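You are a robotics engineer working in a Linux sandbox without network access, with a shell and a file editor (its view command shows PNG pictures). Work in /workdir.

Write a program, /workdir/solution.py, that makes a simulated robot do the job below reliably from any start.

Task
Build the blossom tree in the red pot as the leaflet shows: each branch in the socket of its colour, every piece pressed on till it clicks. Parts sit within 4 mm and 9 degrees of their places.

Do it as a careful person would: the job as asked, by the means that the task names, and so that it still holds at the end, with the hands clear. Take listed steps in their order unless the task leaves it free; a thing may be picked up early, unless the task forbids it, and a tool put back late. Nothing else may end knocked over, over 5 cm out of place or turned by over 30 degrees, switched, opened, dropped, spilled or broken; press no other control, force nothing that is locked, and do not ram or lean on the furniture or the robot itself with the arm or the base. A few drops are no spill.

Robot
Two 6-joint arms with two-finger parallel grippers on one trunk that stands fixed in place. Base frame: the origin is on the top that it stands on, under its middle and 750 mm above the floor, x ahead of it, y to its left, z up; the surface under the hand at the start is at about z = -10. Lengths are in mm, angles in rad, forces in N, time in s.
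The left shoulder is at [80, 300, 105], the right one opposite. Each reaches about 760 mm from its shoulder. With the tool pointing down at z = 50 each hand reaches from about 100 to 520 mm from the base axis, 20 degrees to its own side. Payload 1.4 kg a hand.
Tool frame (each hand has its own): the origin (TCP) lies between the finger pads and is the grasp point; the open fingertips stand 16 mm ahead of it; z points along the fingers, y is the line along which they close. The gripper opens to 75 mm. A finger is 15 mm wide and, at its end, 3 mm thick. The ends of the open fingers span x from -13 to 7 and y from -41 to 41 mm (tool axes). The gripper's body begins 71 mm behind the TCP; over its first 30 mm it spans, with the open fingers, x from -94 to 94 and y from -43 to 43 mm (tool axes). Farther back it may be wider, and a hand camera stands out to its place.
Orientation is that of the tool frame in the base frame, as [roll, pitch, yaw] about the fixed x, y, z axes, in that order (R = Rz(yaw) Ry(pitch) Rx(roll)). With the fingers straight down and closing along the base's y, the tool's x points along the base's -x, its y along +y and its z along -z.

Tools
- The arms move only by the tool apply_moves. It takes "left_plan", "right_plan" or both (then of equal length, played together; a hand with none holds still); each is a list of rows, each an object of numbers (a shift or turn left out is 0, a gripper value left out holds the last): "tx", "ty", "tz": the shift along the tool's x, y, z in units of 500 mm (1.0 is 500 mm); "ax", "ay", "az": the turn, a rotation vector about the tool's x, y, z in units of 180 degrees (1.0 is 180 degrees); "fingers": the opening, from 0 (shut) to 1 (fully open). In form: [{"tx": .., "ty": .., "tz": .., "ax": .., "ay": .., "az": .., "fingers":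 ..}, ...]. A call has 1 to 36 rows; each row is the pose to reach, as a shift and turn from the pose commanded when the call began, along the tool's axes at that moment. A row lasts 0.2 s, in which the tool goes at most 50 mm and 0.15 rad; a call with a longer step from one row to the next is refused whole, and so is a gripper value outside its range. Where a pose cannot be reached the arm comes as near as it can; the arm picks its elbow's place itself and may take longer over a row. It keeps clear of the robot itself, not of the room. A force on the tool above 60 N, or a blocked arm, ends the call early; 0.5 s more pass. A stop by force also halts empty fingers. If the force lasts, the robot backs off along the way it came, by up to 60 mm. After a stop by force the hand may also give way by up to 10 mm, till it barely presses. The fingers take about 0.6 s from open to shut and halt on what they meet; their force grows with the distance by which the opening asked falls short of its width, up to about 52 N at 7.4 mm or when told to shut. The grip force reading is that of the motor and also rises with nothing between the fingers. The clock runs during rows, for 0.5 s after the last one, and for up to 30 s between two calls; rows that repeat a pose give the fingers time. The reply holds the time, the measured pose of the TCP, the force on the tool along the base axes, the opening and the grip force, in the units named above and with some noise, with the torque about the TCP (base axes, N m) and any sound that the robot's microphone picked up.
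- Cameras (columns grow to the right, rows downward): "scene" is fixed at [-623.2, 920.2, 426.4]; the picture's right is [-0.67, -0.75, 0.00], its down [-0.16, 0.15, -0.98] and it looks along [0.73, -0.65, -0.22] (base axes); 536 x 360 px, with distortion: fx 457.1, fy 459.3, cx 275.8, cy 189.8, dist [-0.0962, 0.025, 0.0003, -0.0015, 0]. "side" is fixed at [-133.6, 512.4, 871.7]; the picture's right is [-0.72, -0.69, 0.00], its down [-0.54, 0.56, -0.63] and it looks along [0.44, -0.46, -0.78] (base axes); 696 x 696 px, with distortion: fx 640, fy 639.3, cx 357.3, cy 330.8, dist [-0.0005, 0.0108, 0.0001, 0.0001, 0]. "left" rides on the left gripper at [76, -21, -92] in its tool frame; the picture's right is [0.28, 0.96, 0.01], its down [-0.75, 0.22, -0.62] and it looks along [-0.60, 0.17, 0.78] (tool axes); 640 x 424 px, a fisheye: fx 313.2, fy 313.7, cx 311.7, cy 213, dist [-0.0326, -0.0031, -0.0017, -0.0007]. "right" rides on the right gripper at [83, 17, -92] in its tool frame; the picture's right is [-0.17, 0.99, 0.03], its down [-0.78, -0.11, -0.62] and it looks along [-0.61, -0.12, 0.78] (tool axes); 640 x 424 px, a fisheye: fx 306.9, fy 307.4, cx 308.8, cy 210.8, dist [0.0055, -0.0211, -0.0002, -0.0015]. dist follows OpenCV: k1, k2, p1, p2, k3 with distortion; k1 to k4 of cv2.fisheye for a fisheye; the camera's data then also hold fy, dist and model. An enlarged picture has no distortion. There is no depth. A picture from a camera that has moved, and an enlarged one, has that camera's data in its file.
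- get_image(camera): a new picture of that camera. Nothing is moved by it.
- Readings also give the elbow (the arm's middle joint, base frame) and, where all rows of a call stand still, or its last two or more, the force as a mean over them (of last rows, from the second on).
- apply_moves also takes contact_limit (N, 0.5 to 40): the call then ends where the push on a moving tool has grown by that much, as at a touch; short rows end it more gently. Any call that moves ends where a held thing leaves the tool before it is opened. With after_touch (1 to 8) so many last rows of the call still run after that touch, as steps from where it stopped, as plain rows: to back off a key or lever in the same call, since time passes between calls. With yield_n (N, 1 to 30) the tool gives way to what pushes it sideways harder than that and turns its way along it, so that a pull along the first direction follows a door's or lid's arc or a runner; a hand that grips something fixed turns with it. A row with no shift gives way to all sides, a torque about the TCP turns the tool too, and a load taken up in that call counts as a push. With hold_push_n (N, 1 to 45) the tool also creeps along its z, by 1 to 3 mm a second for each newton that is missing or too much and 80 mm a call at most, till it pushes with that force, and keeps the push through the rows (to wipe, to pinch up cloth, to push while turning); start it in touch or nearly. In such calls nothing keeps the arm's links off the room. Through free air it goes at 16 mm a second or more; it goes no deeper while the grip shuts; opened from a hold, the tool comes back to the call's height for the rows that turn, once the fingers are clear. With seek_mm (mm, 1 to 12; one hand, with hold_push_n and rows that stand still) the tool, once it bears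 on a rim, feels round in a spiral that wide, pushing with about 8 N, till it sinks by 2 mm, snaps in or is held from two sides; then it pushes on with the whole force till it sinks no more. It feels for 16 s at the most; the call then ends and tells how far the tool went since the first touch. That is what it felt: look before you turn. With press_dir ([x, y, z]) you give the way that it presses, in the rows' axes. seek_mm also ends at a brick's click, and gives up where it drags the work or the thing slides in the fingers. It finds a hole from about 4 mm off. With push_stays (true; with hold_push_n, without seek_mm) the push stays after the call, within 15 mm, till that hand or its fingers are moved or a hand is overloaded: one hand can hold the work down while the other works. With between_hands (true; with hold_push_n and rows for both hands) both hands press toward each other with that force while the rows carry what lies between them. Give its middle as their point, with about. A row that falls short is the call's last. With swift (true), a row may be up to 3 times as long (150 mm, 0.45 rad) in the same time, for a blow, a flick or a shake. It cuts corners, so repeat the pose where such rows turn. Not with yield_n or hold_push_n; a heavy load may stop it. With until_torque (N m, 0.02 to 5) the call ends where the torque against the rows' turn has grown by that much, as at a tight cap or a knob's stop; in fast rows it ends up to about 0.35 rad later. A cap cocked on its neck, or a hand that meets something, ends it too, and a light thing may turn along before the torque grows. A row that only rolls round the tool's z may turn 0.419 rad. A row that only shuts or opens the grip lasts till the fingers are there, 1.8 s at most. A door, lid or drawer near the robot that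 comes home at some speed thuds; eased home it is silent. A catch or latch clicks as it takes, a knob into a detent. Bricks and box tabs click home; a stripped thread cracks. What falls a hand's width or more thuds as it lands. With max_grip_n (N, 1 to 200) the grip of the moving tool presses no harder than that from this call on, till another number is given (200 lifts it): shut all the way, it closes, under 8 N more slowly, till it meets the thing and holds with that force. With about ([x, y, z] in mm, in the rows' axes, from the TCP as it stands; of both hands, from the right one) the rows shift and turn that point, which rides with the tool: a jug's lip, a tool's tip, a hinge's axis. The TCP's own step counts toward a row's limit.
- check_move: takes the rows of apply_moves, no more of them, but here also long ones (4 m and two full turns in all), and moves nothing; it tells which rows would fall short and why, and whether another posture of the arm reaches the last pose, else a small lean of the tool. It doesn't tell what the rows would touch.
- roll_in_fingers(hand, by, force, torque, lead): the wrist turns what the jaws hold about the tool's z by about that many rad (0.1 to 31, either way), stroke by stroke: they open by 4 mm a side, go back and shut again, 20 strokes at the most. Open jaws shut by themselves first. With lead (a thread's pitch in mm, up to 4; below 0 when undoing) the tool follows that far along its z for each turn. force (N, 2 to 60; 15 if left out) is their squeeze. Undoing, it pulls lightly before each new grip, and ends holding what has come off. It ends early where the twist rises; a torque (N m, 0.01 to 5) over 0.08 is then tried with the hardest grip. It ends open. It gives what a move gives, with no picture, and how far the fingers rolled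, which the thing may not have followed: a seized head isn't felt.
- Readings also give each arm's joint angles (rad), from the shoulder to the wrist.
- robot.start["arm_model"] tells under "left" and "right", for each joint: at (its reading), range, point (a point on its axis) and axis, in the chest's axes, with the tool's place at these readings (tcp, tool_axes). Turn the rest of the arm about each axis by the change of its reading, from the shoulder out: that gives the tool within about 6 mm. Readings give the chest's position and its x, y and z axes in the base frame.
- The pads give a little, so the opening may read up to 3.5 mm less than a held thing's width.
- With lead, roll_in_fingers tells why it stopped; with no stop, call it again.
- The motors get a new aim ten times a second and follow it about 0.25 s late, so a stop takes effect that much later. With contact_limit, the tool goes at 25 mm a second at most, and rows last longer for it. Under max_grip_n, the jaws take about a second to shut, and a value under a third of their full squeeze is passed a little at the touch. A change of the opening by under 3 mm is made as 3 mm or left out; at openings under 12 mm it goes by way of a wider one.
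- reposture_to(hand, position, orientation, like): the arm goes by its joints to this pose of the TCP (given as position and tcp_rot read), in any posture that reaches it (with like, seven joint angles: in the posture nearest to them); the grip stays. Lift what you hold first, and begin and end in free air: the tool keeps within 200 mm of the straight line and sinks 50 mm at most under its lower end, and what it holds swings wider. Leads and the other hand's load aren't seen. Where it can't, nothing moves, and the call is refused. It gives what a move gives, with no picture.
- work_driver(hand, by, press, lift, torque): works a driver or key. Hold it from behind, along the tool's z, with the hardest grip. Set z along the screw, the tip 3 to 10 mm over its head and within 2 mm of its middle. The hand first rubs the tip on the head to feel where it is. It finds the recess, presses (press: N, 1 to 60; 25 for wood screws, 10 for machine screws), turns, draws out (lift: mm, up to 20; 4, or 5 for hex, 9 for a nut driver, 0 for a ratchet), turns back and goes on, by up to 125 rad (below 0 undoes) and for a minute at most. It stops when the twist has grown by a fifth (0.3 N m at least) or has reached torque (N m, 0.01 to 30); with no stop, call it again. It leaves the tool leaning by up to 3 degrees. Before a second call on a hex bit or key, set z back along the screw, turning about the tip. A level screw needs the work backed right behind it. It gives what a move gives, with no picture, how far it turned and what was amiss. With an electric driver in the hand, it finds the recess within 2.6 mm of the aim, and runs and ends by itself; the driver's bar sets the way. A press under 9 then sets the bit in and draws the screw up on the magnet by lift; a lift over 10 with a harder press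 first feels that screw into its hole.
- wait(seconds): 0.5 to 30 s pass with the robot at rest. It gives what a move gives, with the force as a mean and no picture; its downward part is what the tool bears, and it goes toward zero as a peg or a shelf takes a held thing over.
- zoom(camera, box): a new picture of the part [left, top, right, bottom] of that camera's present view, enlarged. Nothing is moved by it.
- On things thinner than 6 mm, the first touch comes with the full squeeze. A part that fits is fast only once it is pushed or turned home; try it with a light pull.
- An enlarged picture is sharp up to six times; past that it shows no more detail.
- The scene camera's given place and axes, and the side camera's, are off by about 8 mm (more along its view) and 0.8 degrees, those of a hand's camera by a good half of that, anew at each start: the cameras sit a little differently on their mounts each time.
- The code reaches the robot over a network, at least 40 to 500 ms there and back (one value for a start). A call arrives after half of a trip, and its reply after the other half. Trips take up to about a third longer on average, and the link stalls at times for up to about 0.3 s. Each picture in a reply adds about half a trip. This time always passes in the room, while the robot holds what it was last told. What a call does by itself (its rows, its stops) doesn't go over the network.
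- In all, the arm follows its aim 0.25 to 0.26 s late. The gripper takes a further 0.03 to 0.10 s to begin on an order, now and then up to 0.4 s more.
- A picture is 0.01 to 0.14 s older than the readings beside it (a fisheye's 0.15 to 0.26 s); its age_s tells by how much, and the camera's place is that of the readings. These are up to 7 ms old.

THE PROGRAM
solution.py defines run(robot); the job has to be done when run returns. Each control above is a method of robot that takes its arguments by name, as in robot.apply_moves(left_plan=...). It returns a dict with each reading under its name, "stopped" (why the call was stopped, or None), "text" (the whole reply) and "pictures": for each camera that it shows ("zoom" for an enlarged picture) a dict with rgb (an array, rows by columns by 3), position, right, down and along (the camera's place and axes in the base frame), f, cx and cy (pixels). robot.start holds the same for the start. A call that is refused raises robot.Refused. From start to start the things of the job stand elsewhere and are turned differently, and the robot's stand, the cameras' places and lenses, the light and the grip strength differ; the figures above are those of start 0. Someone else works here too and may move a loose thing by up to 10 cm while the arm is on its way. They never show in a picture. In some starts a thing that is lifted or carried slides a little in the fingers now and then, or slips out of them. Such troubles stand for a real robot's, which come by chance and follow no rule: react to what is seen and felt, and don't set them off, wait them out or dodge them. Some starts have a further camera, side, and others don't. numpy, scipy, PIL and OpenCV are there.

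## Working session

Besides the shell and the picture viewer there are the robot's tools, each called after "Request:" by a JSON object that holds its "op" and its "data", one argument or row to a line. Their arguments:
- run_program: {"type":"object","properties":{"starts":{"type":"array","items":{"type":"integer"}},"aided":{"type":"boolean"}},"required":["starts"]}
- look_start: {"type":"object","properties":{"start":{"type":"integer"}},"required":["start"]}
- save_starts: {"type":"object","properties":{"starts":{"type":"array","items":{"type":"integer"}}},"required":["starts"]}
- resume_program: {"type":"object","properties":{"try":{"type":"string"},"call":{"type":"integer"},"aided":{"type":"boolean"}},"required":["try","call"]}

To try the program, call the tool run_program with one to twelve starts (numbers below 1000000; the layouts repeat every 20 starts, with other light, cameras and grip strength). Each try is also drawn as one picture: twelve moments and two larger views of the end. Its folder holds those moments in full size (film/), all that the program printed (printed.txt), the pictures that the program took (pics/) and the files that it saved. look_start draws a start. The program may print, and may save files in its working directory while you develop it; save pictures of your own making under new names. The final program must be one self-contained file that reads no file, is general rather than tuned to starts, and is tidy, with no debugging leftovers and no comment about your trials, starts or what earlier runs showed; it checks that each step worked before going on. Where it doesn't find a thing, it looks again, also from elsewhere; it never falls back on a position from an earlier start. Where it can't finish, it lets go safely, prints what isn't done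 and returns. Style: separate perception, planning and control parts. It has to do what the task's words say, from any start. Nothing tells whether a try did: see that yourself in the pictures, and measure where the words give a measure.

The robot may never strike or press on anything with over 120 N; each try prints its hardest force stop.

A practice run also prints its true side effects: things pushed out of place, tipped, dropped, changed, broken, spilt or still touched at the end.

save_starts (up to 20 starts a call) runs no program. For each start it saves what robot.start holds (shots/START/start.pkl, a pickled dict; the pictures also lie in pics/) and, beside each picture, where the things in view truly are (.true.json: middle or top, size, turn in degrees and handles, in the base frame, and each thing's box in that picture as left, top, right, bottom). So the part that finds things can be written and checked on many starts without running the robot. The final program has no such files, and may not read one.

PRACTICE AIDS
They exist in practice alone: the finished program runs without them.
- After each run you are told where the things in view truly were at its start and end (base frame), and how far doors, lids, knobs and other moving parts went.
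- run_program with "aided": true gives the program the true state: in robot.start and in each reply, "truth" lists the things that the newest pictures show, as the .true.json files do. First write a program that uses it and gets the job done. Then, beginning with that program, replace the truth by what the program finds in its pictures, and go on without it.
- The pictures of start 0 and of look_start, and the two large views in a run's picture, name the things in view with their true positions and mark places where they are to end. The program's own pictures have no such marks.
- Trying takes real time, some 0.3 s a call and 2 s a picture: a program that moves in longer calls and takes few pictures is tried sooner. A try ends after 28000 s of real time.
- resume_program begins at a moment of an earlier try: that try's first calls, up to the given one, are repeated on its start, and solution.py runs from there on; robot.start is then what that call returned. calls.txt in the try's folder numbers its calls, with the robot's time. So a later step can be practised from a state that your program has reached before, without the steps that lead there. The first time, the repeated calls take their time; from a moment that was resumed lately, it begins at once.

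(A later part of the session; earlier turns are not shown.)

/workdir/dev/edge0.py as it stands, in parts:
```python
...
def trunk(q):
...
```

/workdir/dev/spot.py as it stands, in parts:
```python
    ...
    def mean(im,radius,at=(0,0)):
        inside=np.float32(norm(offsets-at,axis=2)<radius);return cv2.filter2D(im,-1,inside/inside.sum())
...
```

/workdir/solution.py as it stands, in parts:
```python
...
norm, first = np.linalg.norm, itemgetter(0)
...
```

Request:
{"op": "run_program", "data": {
  "starts": [840,861,882,903,924,945,966,987,1008,1029,1050,1071]
}}

```text
start 840: the program ran to its end; ended at 2106 s after 888 calls; force stops 0; side effects: none; picture: runs/067_start840/film.png
truly, at the start (base frame, mm): tree trunk middle [414.0, 143.0, 73.0], turned -88.0 degrees; red banded branch middle [276.0, 419.0, 30.0], turned -60.0 degrees; blue banded branch middle [373.0, 289.0, 30.0], turned 67.0 degrees; white banded branch middle [369.0, 429.0, 30.0], turned -136.0 degrees; green banded branch middle [280.0, 294.0, 30.0], turned 140.0 degrees; yellow blossom middle [305.0, -120.0, 11.0], turned -82.0 degrees; yellow blossom middle [405.0, -253.0, 11.0], turned -94.0 degrees; yellow blossom middle [298.0, -240.0, 11.0], turned -99.0 degrees; yellow blossom middle [371.0, -357.0, 11.0], turned -71.0 degrees; green leaf sprig middle [280.0, -304.0, 11.0], turned -97.0 degrees; yellow blossom middle [414.0, -118.0, 11.0], turned -102.0 degrees; yellow blossom middle [305.0, -185.0, 11.0], turned -88.0 degrees; green leaf sprig middle [330.0, -307.0, 11.0], turned -79.0 degrees; yellow blossom middle [342.0, -247.0, 11.0], turned -94.0 degrees; yellow blossom middle [426.0, -294.0, 11.0], turned -78.0 degrees; green leaf sprig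 middle [352.0, -183.0, 11.0], turned -91.0 degrees
truly, at the end (base frame, mm): tree trunk middle [287.0, 131.0, 94.0], turned -81.0 degrees; red banded branch middle [257.0, 54.0, 92.0], turned -82.0 degrees; blue banded branch middle [238.0, 193.0, 102.0], turned -81.0 degrees; white banded branch middle [344.0, 91.0, 118.0], turned -82.0 degrees; green banded branch middle [325.0, 185.0, 128.0], turned -81.0 degrees; yellow blossom middle [383.0, 66.0, 149.0], turned 4.0 degrees; yellow blossom middle [359.0, 113.0, 154.0], turned 2.0 degrees; yellow blossom middle [282.0, 45.0, 129.0], turned 2.0 degrees; yellow blossom middle [240.0, 4.0, 123.0], turned -1.0 degrees; green leaf sprig middle [230.0, 61.0, 117.0], turned 2.0 degrees; yellow blossom middle [271.0, 152.0, 176.0], turned -59.0 degrees; yellow blossom middle [209.0, 233.0, 133.0], turned 26.0 degrees; green leaf sprig middle [330.0, 66.0, 143.0], turned -30.0 degrees; yellow blossom middle [216.0, 178.0, 139.0], turned -19.0 degrees; yellow blossom middle [305.0, 202.0, 164.0], turned -21.0 degrees; green leaf sprig middle [348.0, 169.0, 152.0], turned -17.0 degrees

start 861: the program ran to its end; ended at 2496 s after 944 calls; force stops 0; side effects: none; picture: runs/067_start861/film.png
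truly, at the start (base frame, mm): tree trunk middle [419.0, 71.0, 82.0], turned -96.0 degrees; red banded branch middle [317.0, 362.0, 39.0], turned -68.0 degrees; blue banded branch middle [397.0, 221.0, 39.0], turned 59.0 degrees; white banded branch middle [411.0, 360.0, 39.0], turned -144.0 degrees; green banded branch middle [304.0, 238.0, 39.0], turned 132.0 degrees; yellow blossom middle [358.0, -258.0, 20.0], turned -97.0 degrees; yellow blossom middle [234.0, -361.0, 20.0], turned -104.0 degrees; yellow blossom middle [234.0, -314.0, 20.0], turned -82.0 degrees; yellow blossom middle [302.0, -423.0, 20.0], turned -78.0 degrees; green leaf sprig middle [345.0, -387.0, 20.0], turned -104.0 degrees; yellow blossom middle [300.0, -309.0, 20.0], turned -108.0 degrees; yellow blossom middle [250.0, -420.0, 20.0], turned -96.0 degrees; green leaf sprig middle [262.0, -236.0, 20.0], turned -106.0 degrees; yellow blossom middle [383.0, -212.0, 20.0], turned -82.0 degrees; yellow blossom middle [357.0, -321.0, 20.0], turned -111.0 degrees; green leaf sprig middle [309.0, -259.0, 20.0], turned -101.0 degrees
truly, at the end (base frame, mm): tree trunk middle [305.0, 60.0, 103.0], turned -93.0 degrees; red banded branch middle [259.0, -9.0, 102.0], turned -93.0 degrees; blue banded branch middle [269.0, 132.0, 111.0], turned -93.0 degrees; white banded branch middle [353.0, 10.0, 127.0], turned -92.0 degrees; green banded branch middle [354.0, 106.0, 137.0], turned -93.0 degrees; yellow blossom middle [295.0, 36.0, 174.0], turned 4.0 degrees; yellow blossom middle [282.0, -23.0, 138.0], turned 21.0 degrees; yellow blossom middle [293.0, 85.0, 186.0], turned -112.0 degrees; yellow blossom middle [249.0, 177.0, 142.0], turned 14.0 degrees; green leaf sprig middle [335.0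, -12.0, 152.0], turned -83.0 degrees; yellow blossom middle [372.0, 29.0, 164.0], turned -84.0 degrees; yellow blossom middle [233.0, -55.0, 132.0], turned 64.0 degrees; green leaf sprig middle [234.0, 4.0, 126.0], turned -84.0 degrees; yellow blossom middle [387.0, 135.0, 168.0], turned -28.0 degrees; yellow blossom middle [387.0, -22.0, 158.0], turned -84.0 degrees; green leaf sprig middle [294.0, 144.0, 136.0], turned 13.0 degrees
blossom on the red branch (tip): the blossom is not where it was

start 882: the program ran to its end; ended at 1823 s after 783 calls; force stops 0; side effects: none; picture: runs/067_start882/film.png
truly, at the start (base frame, mm): tree trunk middle [390.0, 158.0, 73.0], turned -84.0 degrees; red banded branch middle [236.0, 427.0, 33.0], turned -56.0 degrees; blue banded branch middle [335.0, 304.0, 33.0], turned 71.0 degrees; white banded branch middle [322.0, 442.0, 33.0], turned -132.0 degrees; green banded branch middle [248.0, 302.0, 33.0], turned 144.0 degrees; yellow blossom middle [360.0, -236.0, 15.0], turned -92.0 degrees; yellow blossom middle [293.0, -287.0, 15.0], turned -82.0 degrees; yellow blossom middle [352.0, -168.0, 15.0], turned -71.0 degrees; yellow blossom middle [414.0, -216.0, 15.0], turned -100.0 degrees; green leaf sprig middle [378.0, -325.0, 15.0], turned -85.0 degrees; yellow blossom middle [302.0, -179.0, 15.0], turned -83.0 degrees; yellow blossom middle [304.0, -232.0, 15.0], turned -77.0 degrees; green leaf sprig middle [288.0, -129.0, 15.0], turned -77.0 degrees; yellow blossom middle [413.0, -169.0, 15.0], turned -91.0 degrees; yellow blossom middle [414.0, -296.0, 15.0], turned -73.0 degrees; green leaf sprig middle [300.0, -352.0, 15.0], turned -74.0 degrees
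truly, at the end (base frame, mm): tree trunk middle [281.0, 153.0, 93.0], turned -85.0 degrees; red banded branch middle [248.0, 84.0, 91.0], turned -86.0 degrees; blue banded branch middle [240.0, 215.0, 100.0], turned -85.0 degrees; white banded branch middle [332.0, 112.0, 115.0], turned -86.0 degrees; green banded branch middle [321.0, 201.0, 124.0], turned -84.0 degrees; yellow blossom middle [216.0, 254.0, 129.0], turned 21.0 degrees; yellow blossom middle [268.0, 174.0, 170.0], turned -134.0 degrees; yellow blossom middle [367.0, 86.0, 144.0], turned -77.0 degrees; yellow blossom middle [276.0, 129.0, 159.0], turned 12.0 degrees; green leaf sprig middle [318.0, 90.0, 138.0], turned -76.0 degrees; yellow blossom middle [218.0, 202.0, 135.0], turned 6.0 degrees; yellow blossom middle [271.0, 73.0, 125.0], turned -5.0 degrees; green leaf sprig middle [261.0, 229.0, 123.0], turned -131.0 degrees; yellow blossom middle [348.0, 232.0, 153.0], turned -21.0 degrees; yellow blossom middle [348.0, 132.0, 149.0], turned -4.0 degrees; green leaf sprig middle [223.0, 92.0, 114.0], turned -4.0 degrees
blossom on the red branch (left): the blossom is not where it was

start 903: the program ran to its end; ended at 2305 s after 946 calls; force stops 0; side effects: none; picture: runs/067_start903/film.png
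truly, at the start (base frame, mm): tree trunk middle [403.0, 156.0, 78.0], turned -85.0 degrees; red banded branch middle [253.0, 427.0, 37.0], turned -57.0 degrees; blue banded branch middle [352.0, 302.0, 37.0], turned 70.0 degrees; white banded branch middle [341.0, 441.0, 37.0], turned -133.0 degrees; green banded branch middle [263.0, 302.0, 37.0], turned 143.0 degrees; yellow blossom middle [299.0, -133.0, 19.0], turned -85.0 degrees; yellow blossom middle [424.0, -170.0, 19.0], turned -76.0 degrees; yellow blossom middle [363.0, -187.0, 19.0], turned -93.0 degrees; yellow blossom middle [373.0, -352.0, 19.0], turned -76.0 degrees; green leaf sprig middle [344.0, -122.0, 19.0], turned -95.0 degrees; yellow blossom middle [313.0, -177.0, 19.0], turned -94.0 degrees; yellow blossom middle [362.0, -242.0, 19.0], turned -96.0 degrees; green leaf sprig middle [303.0, -338.0, 19.0], turned -92.0 degrees; yellow blossom middle [393.0, -134.0, 19.0], turned -74.0 degrees; yellow blossom middle [416.0, -303.0, 19.0], turned -101.0 degrees; green leaf sprig middle [313.0, -233.0, 19.0], turned -81.0 degrees
truly, at the end (base frame, mm): tree trunk middle [311.0, 132.0, 98.0], turned -94.0 degrees; red banded branch middle [267.0, 67.0, 96.0], turned -95.0 degrees; blue banded branch middle [279.0, 200.0, 106.0], turned -94.0 degrees; white banded branch middle [356.0, 83.0, 121.0], turned -95.0 degrees; green banded branch middle [359.0, 174.0, 130.0], turned -93.0 degrees; yellow blossom middle [375.0, 100.0, 156.0], turned -10.0 degrees; yellow blossom middle [301.0, 155.0, 176.0], turned 30.0 degrees; yellow blossom middle [391.0, 201.0, 160.0], turned -31.0 degrees; yellow blossom middle [288.0, 53.0, 131.0], turned -14.0 degrees; green leaf sprig middle [377.0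, 155.0, 154.0], turned -30.0 degrees; yellow blossom middle [261.0, 244.0, 135.0], turned -107.0 degrees; yellow blossom middle [256.0, 191.0, 141.0], turned 13.0 degrees; green leaf sprig middle [244.0, 80.0, 120.0], turned -86.0 degrees; yellow blossom middle [343.0, 194.0, 165.0], turned -33.0 degrees; yellow blossom middle [387.0, 51.0, 150.0], turned -85.0 degrees; green leaf sprig middle [338.0, 63.0, 144.0], turned -10.0 degrees

start 924: the program ran to its end; ended at 2032 s after 782 calls; force stops 0; side effects: none; picture: runs/067_start924/film.png
truly, at the start (base frame, mm): tree trunk middle [394.0, 94.0, 78.0], turned -93.0 degrees; red banded branch middle [283.0, 383.0, 37.0], turned -65.0 degrees; blue banded branch middle [363.0, 246.0, 37.0], turned 62.0 degrees; white banded branch middle [371.0, 385.0, 37.0], turned -141.0 degrees; green banded branch middle [275.0, 258.0, 37.0], turned 135.0 degrees; yellow blossom middle [261.0, -168.0, 19.0], turned -104.0 degrees; yellow blossom middle [245.0, -283.0, 19.0], turned -93.0 degrees; yellow blossom middle [295.0, -339.0, 19.0], turned -93.0 degrees; yellow blossom middle [300.0, -387.0, 19.0], turned -87.0 degrees; green leaf sprig middle [228.0, -396.0, 19.0], turned -103.0 degrees; yellow blossom middle [367.0, -226.0, 19.0], turned -76.0 degrees; yellow blossom middle [352.0, -282.0, 19.0], turned -93.0 degrees; green leaf sprig middle [257.0, -238.0, 19.0], turned -88.0 degrees; yellow blossom middle [302.0, -296.0, 19.0], turned -91.0 degrees; yellow blossom middle [335.0, -355.0, 19.0], turned -82.0 degrees; green leaf sprig middle [249.0, -328.0, 19.0], turned -82.0 degrees
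truly, at the end (base frame, mm): tree trunk middle [257.0, 72.0, 98.0], turned -95.0 degrees; red banded branch middle [212.0, 8.0, 96.0], turned -96.0 degrees; blue banded branch middle [227.0, 140.0, 106.0], turned -95.0 degrees; white banded branch middle [301.0, 22.0, 121.0], turned -96.0 degrees; green banded branch middle [305.0, 113.0, 130.0], turned -94.0 degrees; yellow blossom middle [248.0, 95.0, 176.0], turned 74.0 degrees; yellow blossom middle [233.0, -6.0, 131.0], turned -86.0 degrees; yellow blossom middle [186.0, -34.0, 125.0], turned 18.0 degrees; yellow blossom middle [203.0, 131.0, 140.0], turned -3.0 degrees; green leaf sprig middle [189.0, 21.0, 120.0], turned 18.0 degrees; yellow blossom middle [338.0, 139.0, 159.0], turned -33.0 degrees; yellow blossom middle [331.0, -10.0, 150.0], turned -11.0 degrees; green leaf sprig middle [283.0, 3.0, 144.0], turned -11.0 degrees; yellow blossom middle [210.0, 184.0, 135.0], turned -63.0 degrees; yellow blossom middle [320.0, 39.0, 155.0], turned -11.0 degrees; green leaf sprig middle [251.0, 151.0, 129.0], turned 86.0 degrees
blossom on the green branch (left): the blossom is not where it was
blossom on the green branch (left): there is too little room to grip the blossom

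start 945: the program ran to its end; ended at 1845 s after 694 calls; force stops 0; side effects: none; picture: runs/067_start945/film.png
truly, at the start (base frame, mm): tree trunk middle [344.0, 76.0, 78.0], turned -92.0 degrees; red banded branch middle [220.0, 358.0, 34.0], turned -64.0 degrees; blue banded branch middle [312.0, 224.0, 34.0], turned 63.0 degrees; white banded branch middle [316.0, 363.0, 34.0], turned -140.0 degrees; green banded branch middle [217.0, 234.0, 34.0], turned 136.0 degrees; yellow blossom middle [215.0, -177.0, 14.0], turned -107.0 degrees; yellow blossom middle [186.0, -374.0, 14.0], turned -85.0 degrees; yellow blossom middle [211.0, -311.0, 14.0], turned -88.0 degrees; yellow blossom middle [276.0, -419.0, 14.0], turned -76.0 degrees; green leaf sprig middle [295.0, -345.0, 14.0], turned -101.0 degrees; yellow blossom middle [270.0, -191.0, 14.0], turned -85.0 degrees; yellow blossom middle [243.0, -385.0, 14.0], turned -90.0 degrees; green leaf sprig middle [268.0, -300.0, 14.0], turned -98.0 degrees; yellow blossom middle [333.0, -194.0, 14.0], turned -90.0 degrees; yellow blossom middle [208.0, -417.0, 14.0], turned -81.0 degrees; green leaf sprig middle [208.0, -255.0, 14.0], turned -96.0 degrees
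truly, at the end (base frame, mm): tree trunk middle [205.0, 73.0, 100.0], turned -93.0 degrees; red banded branch middle [158.0, 2.0, 98.0], turned -94.0 degrees; blue banded branch middle [169.0, 146.0, 108.0], turned -93.0 degrees; white banded branch middle [254.0, 20.0, 124.0], turned -94.0 degrees; green banded branch middle [255.0, 119.0, 135.0], turned -93.0 degrees; yellow blossom middle [148.0, 193.0, 140.0], turned -3.0 degrees; yellow blossom middle [181.0, -13.0, 136.0], turned 95.0 degrees; yellow blossom middle [193.0, 97.0, 184.0], turned 80.0 degrees; yellow blossom middle [143.0, 135.0, 146.0], turned 41.0 degrees; green leaf sprig middle [235.0, -1.0, 150.0], turned -84.0 degrees; yellow blossom middle [289.0, 149.0, 166.0], turned -29.0 degrees; yellow blossom middle [273.0, 39.0, 162.0], turned 22.0 degrees; green leaf sprig middle [133.0, 15.0, 123.0], turned 96.0 degrees; yellow blossom middle [238.0, 141.0, 172.0], turned -29.0 degrees; yellow blossom middle [130.0, -45.0, 129.0], turned 171.0 degrees; green leaf sprig middle [275.0, 98.0, 160.0], turned 2.0 degrees

start 966: the program ran to its end; ended at 2369 s after 942 calls; force stops 0; side effects: none; picture: runs/067_start966/film.png
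truly, at the start (base frame, mm): tree trunk middle [402.0, 22.0, 86.0], turned -103.0 degrees; red banded branch middle [339.0, 324.0, 42.0], turned -75.0 degrees; blue banded branch middle [402.0, 173.0, 42.0], turned 52.0 degrees; white banded branch middle [434.0, 309.0, 41.0], turned -151.0 degrees; green banded branch middle [310.0, 202.0, 41.0], turned 125.0 degrees; yellow blossom middle [181.0, -340.0, 22.0], turned -114.0 degrees; yellow blossom middle [181.0, -390.0, 22.0], turned -84.0 degrees; yellow blossom middle [270.0, -281.0, 22.0], turned -90.0 degrees; yellow blossom middle [224.0, -437.0, 22.0], turned -110.0 degrees; green leaf sprig middle [282.0, -360.0, 22.0], turned -122.0 degrees; yellow blossom middle [210.0, -261.0, 22.0], turned -96.0 degrees; yellow blossom middle [152.0, -445.0, 22.0], turned -102.0 degrees; green leaf sprig middle [242.0, -328.0, 22.0], turned -99.0 degrees; yellow blossom middle [333.0, -233.0, 22.0], turned -123.0 degrees; yellow blossom middle [281.0, -416.0, 22.0], turned -118.0 degrees; green leaf sprig middle [262.0, -233.0, 22.0], turned -106.0 degrees
truly, at the end (base frame, mm): tree trunk middle [279.0, 46.0, 108.0], turned -111.0 degrees; red banded branch middle [212.0, -7.0, 106.0], turned -112.0 degrees; blue banded branch middle [268.0, 127.0, 116.0], turned -111.0 degrees; white banded branch middle [309.0, -19.0, 132.0], turned -112.0 degrees; green banded branch middle [342.0, 74.0, 143.0], turned -111.0 degrees; yellow blossom middle [276.0, 73.0, 192.0], turned -88.0 degrees; yellow blossom middle [230.0, -28.0, 143.0], turned 77.0 degrees; yellow blossom middle [332.0, 100.0, 180.0], turned -92.0 degrees; yellow blossom middle [334.0, -8.0, 170.0], turned -102.0 degrees; green leaf sprig middle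 [284.0, -34.0, 158.0], turned 4.0 degrees; yellow blossom middle [262.0, 25.0, 180.0], turned -119.0 degrees; yellow blossom middle [172.0, -43.0, 137.0], turned -69.0 degrees; green leaf sprig middle [192.0, 13.0, 131.0], turned 45.0 degrees; yellow blossom middle [263.0, 178.0, 148.0], turned -5.0 degrees; yellow blossom middle [240.0, 125.0, 154.0], turned -78.0 degrees; green leaf sprig middle [354.0, 48.0, 168.0], turned -18.0 degrees

start 987: the program ran to its end; ended at 2666 s after 942 calls; force stops 0; side effects: none; picture: runs/067_start987/film.png
truly, at the start (base frame, mm): tree trunk middle [417.0, 42.0, 88.0], turned -101.0 degrees; red banded branch middle [338.0, 340.0, 42.0], turned -73.0 degrees; blue banded branch middle [409.0, 192.0, 42.0], turned 54.0 degrees; white banded branch middle [436.0, 329.0, 42.0], turned -149.0 degrees; green banded branch middle [315.0, 218.0, 42.0], turned 127.0 degrees; yellow blossom middle [235.0, -190.0, 22.0], turned -100.0 degrees; yellow blossom middle [213.0, -370.0, 22.0], turned -113.0 degrees; yellow blossom middle [271.0, -266.0, 22.0], turned -108.0 degrees; yellow blossom middle [347.0, -266.0, 22.0], turned -88.0 degrees; green leaf sprig middle [285.0, -215.0, 22.0], turned -93.0 degrees; yellow blossom middle [219.0, -265.0, 22.0], turned -96.0 degrees; yellow blossom middle [345.0, -326.0, 22.0], turned -93.0 degrees; green leaf sprig middle [258.0, -443.0, 22.0], turned -104.0 degrees; yellow blossom middle [341.0, -215.0, 22.0], turned -116.0 degrees; yellow blossom middle [198.0, -315.0, 22.0], turned -92.0 degrees; green leaf sprig middle [308.0, -375.0, 22.0], turned -98.0 degrees
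truly, at the end (base frame, mm): tree trunk middle [292.0, 41.0, 110.0], turned -102.0 degrees; red banded branch middle [233.0, -22.0, 108.0], turned -104.0 degrees; blue banded branch middle [269.0, 121.0, 118.0], turned -102.0 degrees; white banded branch middle [332.0, -21.0, 135.0], turned -104.0 degrees; green banded branch middle [351.0, 79.0, 145.0], turned -102.0 degrees; yellow blossom middle [356.0, -5.0, 173.0], turned -19.0 degrees; yellow blossom middle [278.0, 17.0, 184.0], turned 25.0 degrees; yellow blossom middle [361.0, -61.0, 167.0], turned -127.0 degrees; yellow blossom middle [197.0, -64.0, 140.0], turned -20.0 degrees; green leaf sprig middle [309.0, -39.0, 161.0], turned -19.0 degrees; yellow blossom middle [391.0, 103.0, 177.0], turned -68.0 degrees; yellow blossom middle [257.0, 172.0, 150.0], turned 65.0 degrees; green leaf sprig middle [297.0, 129.0, 144.0], turned -56.0 degrees; yellow blossom middle [254.0, -41.0, 146.0], turned -94.0 degrees; yellow blossom middle [285.0, 68.0, 196.0], turned 40.0 degrees; green leaf sprig middle [210.0, -5.0, 134.0], turned -94.0 degrees

start 1008: the program ran to its end; ended at 2496 s after 959 calls; force stops 0; side effects: none; picture: runs/067_start1008/film.png
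truly, at the start (base frame, mm): tree trunk middle [378.0, 207.0, 76.0], turned -78.0 degrees; red banded branch middle [196.0, 457.0, 35.0], turned -50.0 degrees; blue banded branch middle [309.0, 346.0, 35.0], turned 77.0 degrees; white banded branch middle [280.0, 482.0, 35.0], turned -126.0 degrees; green banded branch middle [221.0, 334.0, 35.0], turned 150.0 degrees; yellow blossom middle [341.0, -196.0, 17.0], turned -81.0 degrees; yellow blossom middle [347.0, -256.0, 17.0], turned -75.0 degrees; yellow blossom middle [374.0, -135.0, 17.0], turned -78.0 degrees; yellow blossom middle [406.0, -301.0, 17.0], turned -64.0 degrees; green leaf sprig middle [447.0, -180.0, 17.0], turned -88.0 degrees; yellow blossom middle [396.0, -191.0, 17.0], turned -88.0 degrees; yellow blossom middle [361.0, -304.0, 17.0], turned -74.0 degrees; green leaf sprig middle [333.0, -148.0, 17.0], turned -84.0 degrees; yellow blossom middle [425.0, -64.0, 17.0], turned -78.0 degrees; yellow blossom middle [448.0, -242.0, 17.0], turned -85.0 degrees; green leaf sprig middle [310.0, -104.0, 17.0], turned -85.0 degrees
truly, at the end (base frame, mm): tree trunk middle [270.0, 159.0, 95.0], turned -90.0 degrees; red banded branch middle [230.0, 92.0, 94.0], turned -91.0 degrees; blue banded branch middle [235.0, 225.0, 103.0], turned -91.0 degrees; white banded branch middle [317.0, 112.0, 118.0], turned -92.0 degrees; green banded branch middle [314.0, 203.0, 127.0], turned -90.0 degrees; yellow blossom middle [212.0, 214.0, 137.0], turned 16.0 degrees; yellow blossom middle [206.0, 48.0, 122.0], turned -10.0 degrees; yellow blossom middle [345.0, 231.0, 156.0], turned -30.0 degrees; yellow blossom middle [334.0, 130.0, 152.0], turned -10.0 degrees; green leaf sprig middle [300.0,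 92.0, 141.0], turned -7.0 degrees; yellow blossom middle [262.0, 135.0, 162.0], turned 7.0 degrees; yellow blossom middle [252.0, 79.0, 128.0], turned -42.0 degrees; green leaf sprig middle [206.0, 103.0, 117.0], turned -8.0 degrees; yellow blossom middle [298.0, 222.0, 162.0], turned -101.0 degrees; yellow blossom middle [258.0, 181.0, 173.0], turned -68.0 degrees; green leaf sprig middle [258.0, 237.0, 126.0], turned -59.0 degrees

start 1029: the program ran to its end; ended at 2821 s after 1055 calls; force stops 0; side effects: none; picture: runs/067_start1029/film.png
truly, at the start (base frame, mm): tree trunk middle [396.0, 165.0, 74.0], turned -86.0 degrees; red banded branch middle [246.0, 436.0, 32.0], turned -58.0 degrees; blue banded branch middle [346.0, 311.0, 32.0], turned 69.0 degrees; white banded branch middle [335.0, 450.0, 32.0], turned -134.0 degrees; green banded branch middle [255.0, 311.0, 32.0], turned 142.0 degrees; yellow blossom middle [299.0, -111.0, 14.0], turned -75.0 degrees; yellow blossom middle [408.0, -168.0, 14.0], turned -77.0 degrees; yellow blossom middle [353.0, -175.0, 14.0], turned -77.0 degrees; yellow blossom middle [380.0, -317.0, 14.0], turned -94.0 degrees; green leaf sprig middle [310.0, -224.0, 14.0], turned -76.0 degrees; yellow blossom middle [361.0, -226.0, 14.0], turned -102.0 degrees; yellow blossom middle [301.0, -345.0, 14.0], turned -84.0 degrees; green leaf sprig middle [313.0, -154.0, 14.0], turned -67.0 degrees; yellow blossom middle [337.0, -284.0, 14.0], turned -93.0 degrees; yellow blossom middle [403.0, -279.0, 14.0], turned -87.0 degrees; green leaf sprig middle [294.0, -289.0, 14.0], turned -95.0 degrees
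truly, at the end (base frame, mm): tree trunk middle [287.0, 124.0, 94.0], turned -87.0 degrees; red banded branch middle [250.0, 54.0, 92.0], turned -89.0 degrees; blue banded branch middle [248.0, 190.0, 102.0], turned -88.0 degrees; white banded branch middle [338.0, 79.0, 117.0], turned -89.0 degrees; green banded branch middle [331.0, 172.0, 127.0], turned -88.0 degrees; yellow blossom middle [313.0, 191.0, 162.0], turned -26.0 degrees; yellow blossom middle [274.0, 146.0, 174.0], turned 7.0 degrees; yellow blossom middle [372.0, 50.0, 147.0], turned -37.0 degrees; yellow blossom middle [225.0, 178.0, 137.0], turned -56.0 degrees; green leaf sprig middle [271.0, 204.0, 126.0], turned 1.0 degrees; yellow blossom middle [225.0, 232.0, 132.0], turned -56.0 degrees; yellow blossom middle [273.0, 42.0, 128.0], turned -5.0 degrees; green leaf sprig middle [322.0, 57.0, 141.0], turned -113.0 degrees; yellow blossom middle [228.0, 8.0, 122.0], turned -4.0 degrees; yellow blossom middle [355.0, 98.0, 153.0], turned -5.0 degrees; green leaf sprig middle [225.0, 64.0, 116.0], turned -5.0 degrees
green branch: the green branch does not go on

start 1050: the program ran to its end; ended at 2266 s after 877 calls; force stops 0; side effects: none; picture: runs/067_start1050/film.png
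truly, at the start (base frame, mm): tree trunk middle [413.0, 132.0, 84.0], turned -91.0 degrees; red banded branch middle [288.0, 414.0, 39.0], turned -63.0 degrees; blue banded branch middle [381.0, 279.0, 39.0], turned 64.0 degrees; white banded branch middle [384.0, 419.0, 39.0], turned -139.0 degrees; green banded branch middle [285.0, 289.0, 39.0], turned 137.0 degrees; yellow blossom middle [280.0, -143.0, 19.0], turned -82.0 degrees; yellow blossom middle [256.0, -305.0, 19.0], turned -96.0 degrees; yellow blossom middle [344.0, -195.0, 19.0], turned -90.0 degrees; yellow blossom middle [335.0, -378.0, 19.0], turned -92.0 degrees; green leaf sprig middle [388.0, -243.0, 19.0], turned -77.0 degrees; yellow blossom middle [283.0, -190.0, 19.0], turned -92.0 degrees; yellow blossom middle [253.0, -367.0, 19.0], turned -76.0 degrees; green leaf sprig middle [318.0, -251.0, 19.0], turned -79.0 degrees; yellow blossom middle [401.0, -135.0, 19.0], turned -82.0 degrees; yellow blossom middle [272.0, -258.0, 19.0], turned -92.0 degrees; green leaf sprig middle [395.0, -302.0, 19.0], turned -94.0 degrees
truly, at the end (base frame, mm): tree trunk middle [301.0, 107.0, 105.0], turned -82.0 degrees; red banded branch middle [268.0, 28.0, 104.0], turned -83.0 degrees; blue banded branch middle [252.0, 173.0, 114.0], turned -82.0 degrees; white banded branch middle [359.0, 64.0, 130.0], turned -83.0 degrees; green banded branch middle [342.0, 162.0, 140.0], turned -82.0 degrees; yellow blossom middle [296.0, 80.0, 178.0], turned -60.0 degrees; yellow blossom middle [249.0, -23.0, 135.0], turned 32.0 degrees; yellow blossom middle [224.0, 215.0, 145.0], turned -20.0 degrees; yellow blossom middle [375.0, 86.0, 168.0], turned 0.0 degrees; green leaf sprig middle [344.0, 39.0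, 156.0], turned -31.0 degrees; yellow blossom middle [370.0, 197.0, 172.0], turned -62.0 degrees; yellow blossom middle [294.0, 18.0, 141.0], turned 73.0 degrees; green leaf sprig middle [240.0, 37.0, 129.0], turned 0.0 degrees; yellow blossom middle [321.0, 180.0, 178.0], turned -123.0 degrees; yellow blossom middle [285.0, 129.0, 190.0], turned -60.0 degrees; green leaf sprig middle [275.0, 190.0, 139.0], turned 9.0 degrees

start 1071: the program ran to its end; ended at 2505 s after 1042 calls; force stops 0; side effects: none; picture: runs/067_start1071/film.png
truly, at the start (base frame, mm): tree trunk middle [364.0, 218.0, 81.0], turned -76.0 degrees; red banded branch middle [167.0, 456.0, 37.0], turned -47.0 degrees; blue banded branch middle [292.0, 351.0, 37.0], turned 80.0 degrees; white banded branch middle [258.0, 486.0, 37.0], turned -123.0 degrees; green banded branch middle [198.0, 335.0, 37.0], turned 153.0 degrees; yellow blossom middle [312.0, -63.0, 17.0], turned -80.0 degrees; yellow blossom middle [403.0, -170.0, 17.0], turned -82.0 degrees; yellow blossom middle [372.0, -111.0, 17.0], turned -70.0 degrees; yellow blossom middle [408.0, -291.0, 17.0], turned -79.0 degrees; green leaf sprig middle [333.0, -188.0, 17.0], turned -76.0 degrees; yellow blossom middle [337.0, -237.0, 17.0], turned -82.0 degrees; yellow blossom middle [348.0, -307.0, 17.0], turned -95.0 degrees; green leaf sprig middle [330.0, -136.0, 17.0], turned -89.0 degrees; yellow blossom middle [451.0, -149.0, 17.0], turned -68.0 degrees; yellow blossom middle [427.0, -51.0, 17.0], turned -56.0 degrees; green leaf sprig middle [443.0, -210.0, 17.0], turned -74.0 degrees
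truly, at the end (base frame, mm): tree trunk middle [243.0, 167.0, 103.0], turned -96.0 degrees; red banded branch middle [192.0, 99.0, 101.0], turned -98.0 degrees; blue banded branch middle [212.0, 242.0, 111.0], turned -96.0 degrees; white banded branch middle [288.0, 112.0, 127.0], turned -97.0 degrees; green banded branch middle [296.0, 210.0, 137.0], turned -96.0 degrees; yellow blossom middle [194.0, 289.0, 142.0], turned -52.0 degrees; yellow blossom middle [231.0, 142.0, 174.0], turned 1.0 degrees; yellow blossom middle [331.0, 237.0, 168.0], turned -6.0 degrees; yellow blossom middle [309.0, 129.0, 164.0], turned -15.0 degrees; green leaf sprig middle [168.0, 114.0, 126.0], turned 58.0 degrees; yellow blossom middle [162.0, 55.0, 132.0], turned 17.0 degrees; yellow blossom middle [214.0, 83.0, 138.0], turned -14.0 degrees; green leaf sprig middle [268.0, 91.0, 152.0], turned -13.0 degrees; yellow blossom middle [233.0, 192.0, 187.0], turned -3.0 degrees; yellow blossom middle [280.0, 232.0, 175.0], turned -110.0 degrees; green leaf sprig middle [314.0, 188.0, 162.0], turned -6.0 degrees
blossom on the blue branch (tip): the arm fell short
```

```bash
cd /workdir; for d in runs/067_*; do echo "== $d"; cat $d/printed.txt; done; cd dev; rm -f ../view/a.png; python3 ends.py 067; cat ends.py; ls ../runs/067_start840 ../runs/067_start840/film
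```

```text
== runs/067_start1008
== runs/067_start1029
green branch: the green branch does not go on
== runs/067_start1050
== runs/067_start1071
blossom on the blue branch (tip): the arm fell short
== runs/067_start840
== runs/067_start861
blossom on the red branch (tip): the blossom is not where it was
== runs/067_start882
blossom on the red branch (left): the blossom is not where it was
== runs/067_start903
== runs/067_start924
blossom on the green branch (left): the blossom is not where it was
blossom on the green branch (left): there is too little room to grip the blossom
== runs/067_start945
== runs/067_start966
== runs/067_start987
import cv2,glob,sys,numpy as np
ims=[]
for d in sorted(glob.glob(f'/workdir/runs/{sys.argv[1]}_*')):
    if 'Not done' in open(d+'/printed.txt').read(): continue
    f=sorted(glob.glob(d+'/pics/*_zoom.png'),key=lambda f:int(f.split('/')[-1].split('_')[0]))[-1]
    g=cv2.imread(sorted(glob.glob(d+'/film/*.png'))[-1]);h,w=g.shape[:2]
    im=cv2.resize(g[:,max(0,(w-h*5//4)//2):(w+h*5//4)//2],(450,360));cv2.putText(im,d.split('start')[1],(4,20),0,.7,(255,255,0),2);ims.append(im)
ims+=[ims[0]*0]*(-len(ims)%4)
cv2.imwrite('/workdir/view/a.png',np.vstack([np.hstack(ims[i:i+4]) for i in range(0,len(ims),4)]))
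../runs/067_start840:
calls.txt
film
film.png
pics
printed.txt
solution.py

../runs/067_start840/film:
00_0s.png
01_42s.png
02_133s.png
03_200s.png
04_319s.png
05_501s.png
06_709s.png
07_1117s.png
08_1310s.png
09_1530s.png
10_1883s.png
11_2106s.png
```

View /workdir/view/a.png

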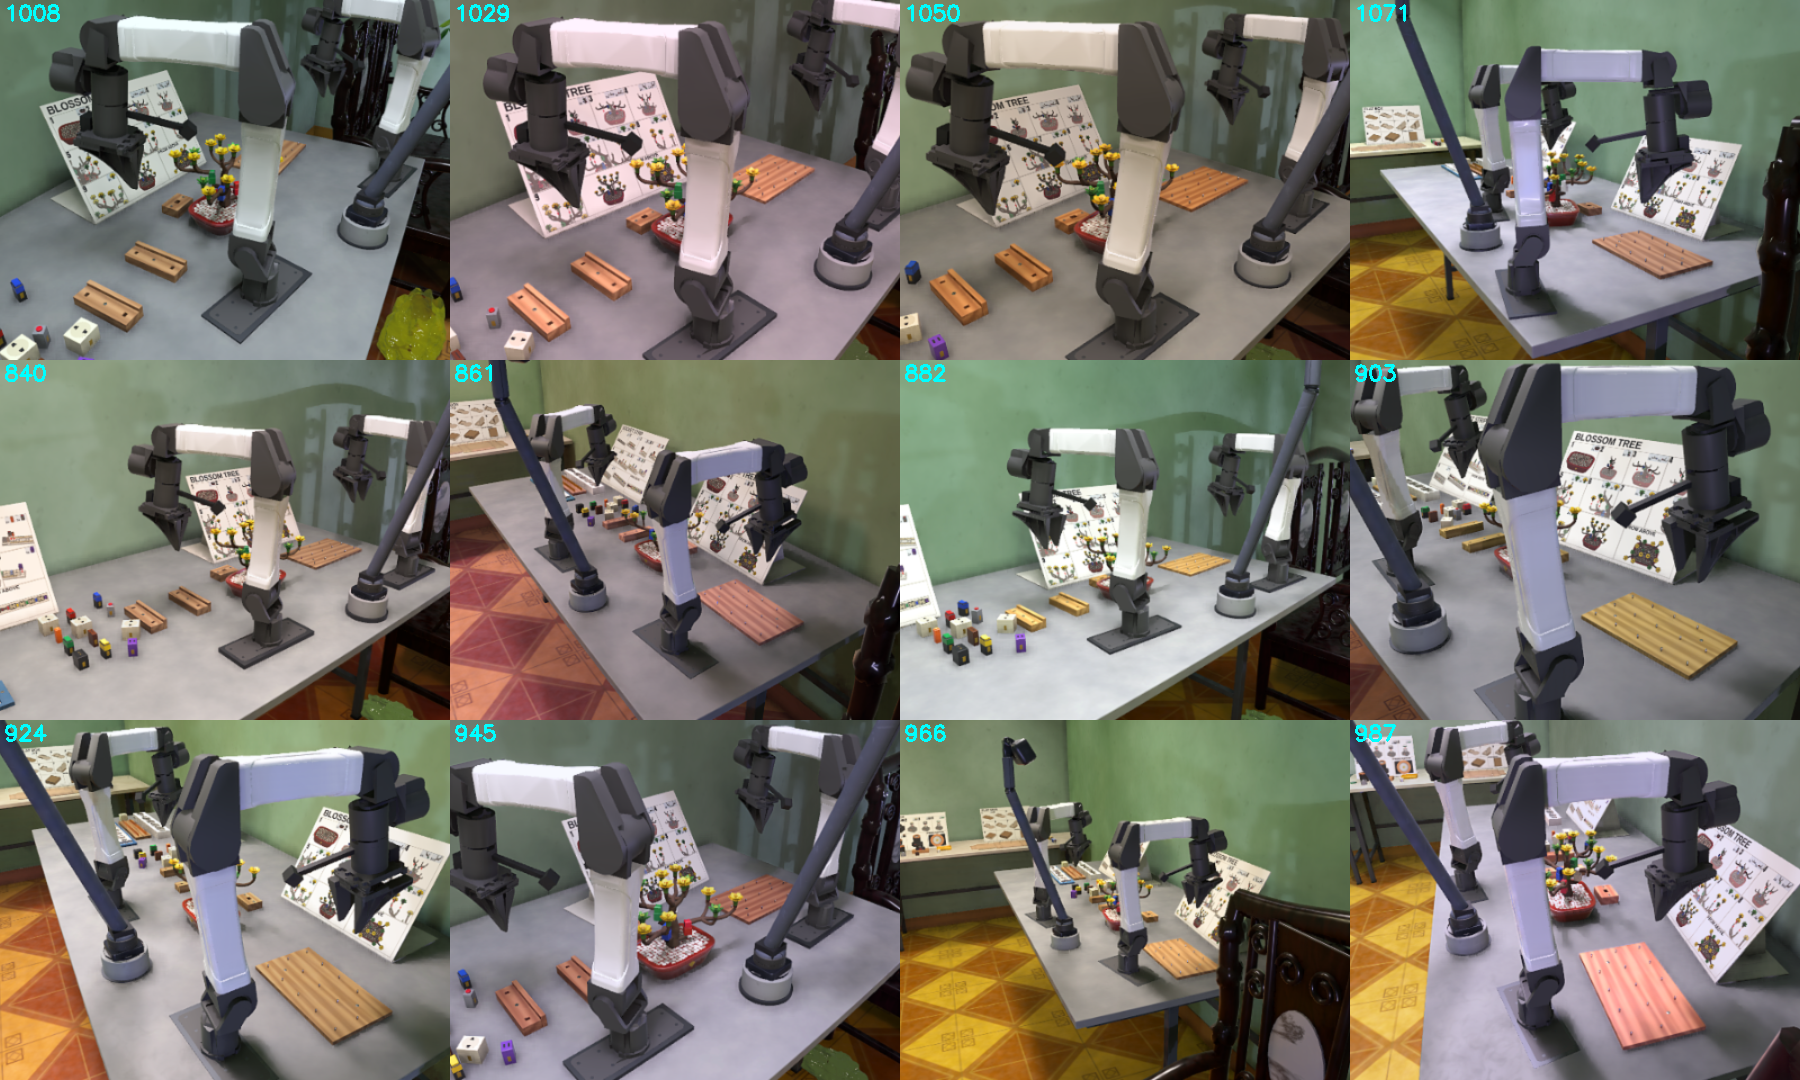

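```bash
cd /workdir; cat > dev/meas067.py <<'EOF'
import numpy as np
# trunk(x,y,z,turn), red, blue, white, green, then flowers (kind,x,y,z)
R={
840:[(287,131,94,-81),(257,54,92,-82),(238,193,102,-81),(344,91,118,-82),(325,185,128,-81),'b383,66,149 b359,113,154 b282,45,129 b240,4,123 l230,61,117 b271,152,176 b209,233,133 l330,66,143 b216,178,139 b305,202,164 l348,169,152'],
861:[(305,60,103,-93),(259,-9,102,-93),(269,132,111,-93),(353,10,127,-92),(354,106,137,-93),'b295,36,174 b282,-23,138 b293,85,186 b249,177,142 l335,-12,152 b372,29,164 b233,-55,132 l234,4,126 b387,135,168 b387,-22,158 l294,144,136'],
882:[(281,153,93,-85),(248,84,91,-86),(240,215,100,-85),(332,112,115,-86),(321,201,124,-84),'b216,254,129 b268,174,170 b367,86,144 b276,129,159 l318,90,138 b218,202,135 b271,73,125 l261,229,123 b348,232,153 b348,132,149 l223,92,114'],
903:[(311,132,98,-94),(267,67,96,-95),(279,200,106,-94),(356,83,121,-95),(359,174,130,-93),'b375,100,156 b301,155,176 b391,201,160 b288,53,131 l377,155,154 b261,244,135 b256,191,141 l244,80,120 b343,194,165 b387,51,150 l338,63,144'],
924:[(257,72,98,-95),(212,8,96,-96),(227,140,106,-95),(301,22,121,-96),(305,113,130,-94),'b248,95,176 b233,-6,131 b186,-34,125 b203,131,140 l189,21,120 b338,139,159 b331,-10,150 l283,3,144 b210,184,135 b320,39,155 l251,151,129'],
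945:[(205,73,100,-93),(158,2,98,-94),(169,146,108,-93),(254,20,124,-94),(255,119,135,-93),'b148,193,140 b181,-13,136 b193,97,184 b143,135,146 l235,-1,150 b289,149,166 b273,39,162 l133,15,123 b238,141,172 b130,-45,129 l275,98,160'],
966:[(279,46,108,-111),(212,-7,106,-112),(268,127,116,-111),(309,-19,132,-112),(342,74,143,-111),'b276,73,192 b230,-28,143 b332,100,180 b334,-8,170 l284,-34,158 b262,25,180 b172,-43,137 l192,13,131 b263,178,148 b240,125,154 l354,48,168'],
987:[(292,41,110,-102),(233,-22,108,-104),(269,121,118,-102),(332,-21,135,-104),(351,79,145,-102),'b356,-5,173 b278,17,184 b361,-61,167 b197,-64,140 l309,-39,161 b391,103,177 b257,172,150 l297,129,144 b254,-41,146 b285,68,196 l210,-5,134'],
1008:[(270,159,95,-90),(230,92,94,-91),(235,225,103,-91),(317,112,118,-92),(314,203,127,-90),'b212,214,137 b206,48,122 b345,231,156 b334,130,152 l300,92,141 b262,135,162 b252,79,128 l206,103,117 b298,222,162 b258,181,173 l258,237,126'],
1029:[(287,124,94,-87),(250,54,92,-89),(248,190,102,-88),(338,79,117,-89),(331,172,127,-88),'b313,191,162 b274,146,174 b372,50,147 b225,178,137 l271,204,126 b225,232,132 b273,42,128 l322,57,141 b228,8,122 b355,98,153 l225,64,116'],
1050:[(301,107,105,-82),(268,28,104,-83),(252,173,114,-82),(359,64,130,-83),(342,162,140,-82),'b296,80,178 b249,-23,135 b224,215,145 b375,86,168 l344,39,156 b370,197,172 b294,18,141 l240,37,129 b321,180,178 b285,129,190 l275,190,139'],
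1071:[(243,167,103,-96),(192,99,101,-98),(212,242,111,-96),(288,112,127,-97),(296,210,137,-96),'b194,289,142 b231,142,174 b331,237,168 b309,129,164 l168,114,126 b162,55,132 b214,83,138 l268,91,152 b233,192,187 b280,232,175 l314,188,162'],
}
loc={}
for s,r in R.items():
    t=np.array(r[0][:3],float);a=np.radians(r[0][3]);M=np.array([[np.cos(a),np.sin(a),0],[-np.sin(a),np.cos(a),0],[0,0,1]])
    pts=[(k,M@(np.array(b[:3])-t)) for k,b in zip('RBWG',r[1:5])]
    sc=np.mean([np.linalg.norm(p) for _,p in pts])/77
    pts+=[(f[0],M@(np.array(eval(f[1:]))-t)) for f in r[5].split()]
    loc[s]=(sc,[(k,p/sc) for k,p in pts],max(abs(b[3]-r[0][3]) for b in r[1:5]))
cl=[]
for s,(sc,pts,_) in loc.items():
    for k,p in pts:
        for c in cl:
            if np.linalg.norm(c[0][1]-p)<12: c.append((k,p,s));break
        else: cl.append([(k,p,s)])
for c in cl:
    P=np.array([p for _,p,_ in c]);m=np.median(P,0)
    print(set(k for k,_,_ in c),len(c),m.round(1),'max dev %.1f  max dz %.1f'%(np.linalg.norm(P-m,axis=1).max(),abs(P-m)[:,2].max()))
print({s:(round(v[0],3),v[2]) for s,v in loc.items()})
EOF
python3 dev/meas067.py; head -5 runs/067_start840/calls.txt; for d in runs/067_*; do echo $d $(grep -ci click $d/calls.txt) $(grep -ci thud $d/calls.txt); done; cmp solution.py runs/067_start840/solution.py && echo same
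```

```text
{'R'} 12 [ 70.6 -41.7  -1.9] max dev 1.1  max dz 1.0
{'B'} 12 [-69.1 -37.7   7.9] max dev 1.5  max dz 0.7
{'W'} 12 [48.3 49.7 23.6] max dev 1.6  max dz 0.6
{'G'} 12 [-46.8  46.5  33.5] max dev 1.2  max dz 0.6
{'b'} 7 [78.8 84.6 54.2] max dev 2.3  max dz 0.4
{'b'} 12 [29.4 67.9 59.7] max dev 2.4  max dz 0.7
{'b'} 12 [ 83.6 -18.5  34.5] max dev 1.2  max dz 0.8
{'b'} 10 [116.6 -66.4  28.3] max dev 2.0  max dz 0.5
{'l'} 12 [ 58.8 -66.8  22.7] max dev 1.0  max dz 0.6
{'b'} 12 [-23.2 -12.1  81.4] max dev 1.3  max dz 0.7
{'b'} 11 [-112.7  -59.6   38.5] max dev 2.3  max dz 0.7
{'l'} 12 [70.1 32.1 48.1] max dev 1.4  max dz 0.7
{'b'} 8 [-57.4 -61.9  44.3] max dev 1.9  max dz 0.5
{'b'} 8 [-66.7  28.8  69.7] max dev 1.3  max dz 0.7
{'l'} 5 [-27.6  66.3  57.7] max dev 1.3  max dz 0.6
{'b'} 7 [24.9 -8.3 69.9] max dev 1.3  max dz 1.1
{'b'} 9 [-77.3  78.1  63.8] max dev 1.8  max dz 0.9
{'l'} 7 [-82.1 -13.5  32.5] max dev 1.7  max dz 0.7
{840: (np.float64(1.007), 1), 861: (np.float64(1.015), 1), 882: (np.float64(0.941), 1), 903: (np.float64(0.961), 1), 924: (np.float64(0.955), 1), 945: (np.float64(1.037), 1), 966: (np.float64(1.04), 1), 987: (np.float64(1.059), 2), 1008: (np.float64(0.953), 2), 1029: (np.float64(0.978), 2), 1050: (np.float64(1.045), 1), 1071: (np.float64(1.032), 2)}
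1 0.1 s get_image
2 0.2 s get_image
3 2.4 s apply_moves
4 2.5 s zoom
5 3.4 s apply_moves
runs/067_start1008 0 0
runs/067_start1029 0 0
runs/067_start1050 0 0
runs/067_start1071 0 0
runs/067_start840 0 0
runs/067_start861 0 0
runs/067_start882 0 0
runs/067_start903 0 0
runs/067_start924 0 0
runs/067_start945 0 0
runs/067_start966 0 0
runs/067_start987 0 0
same
```

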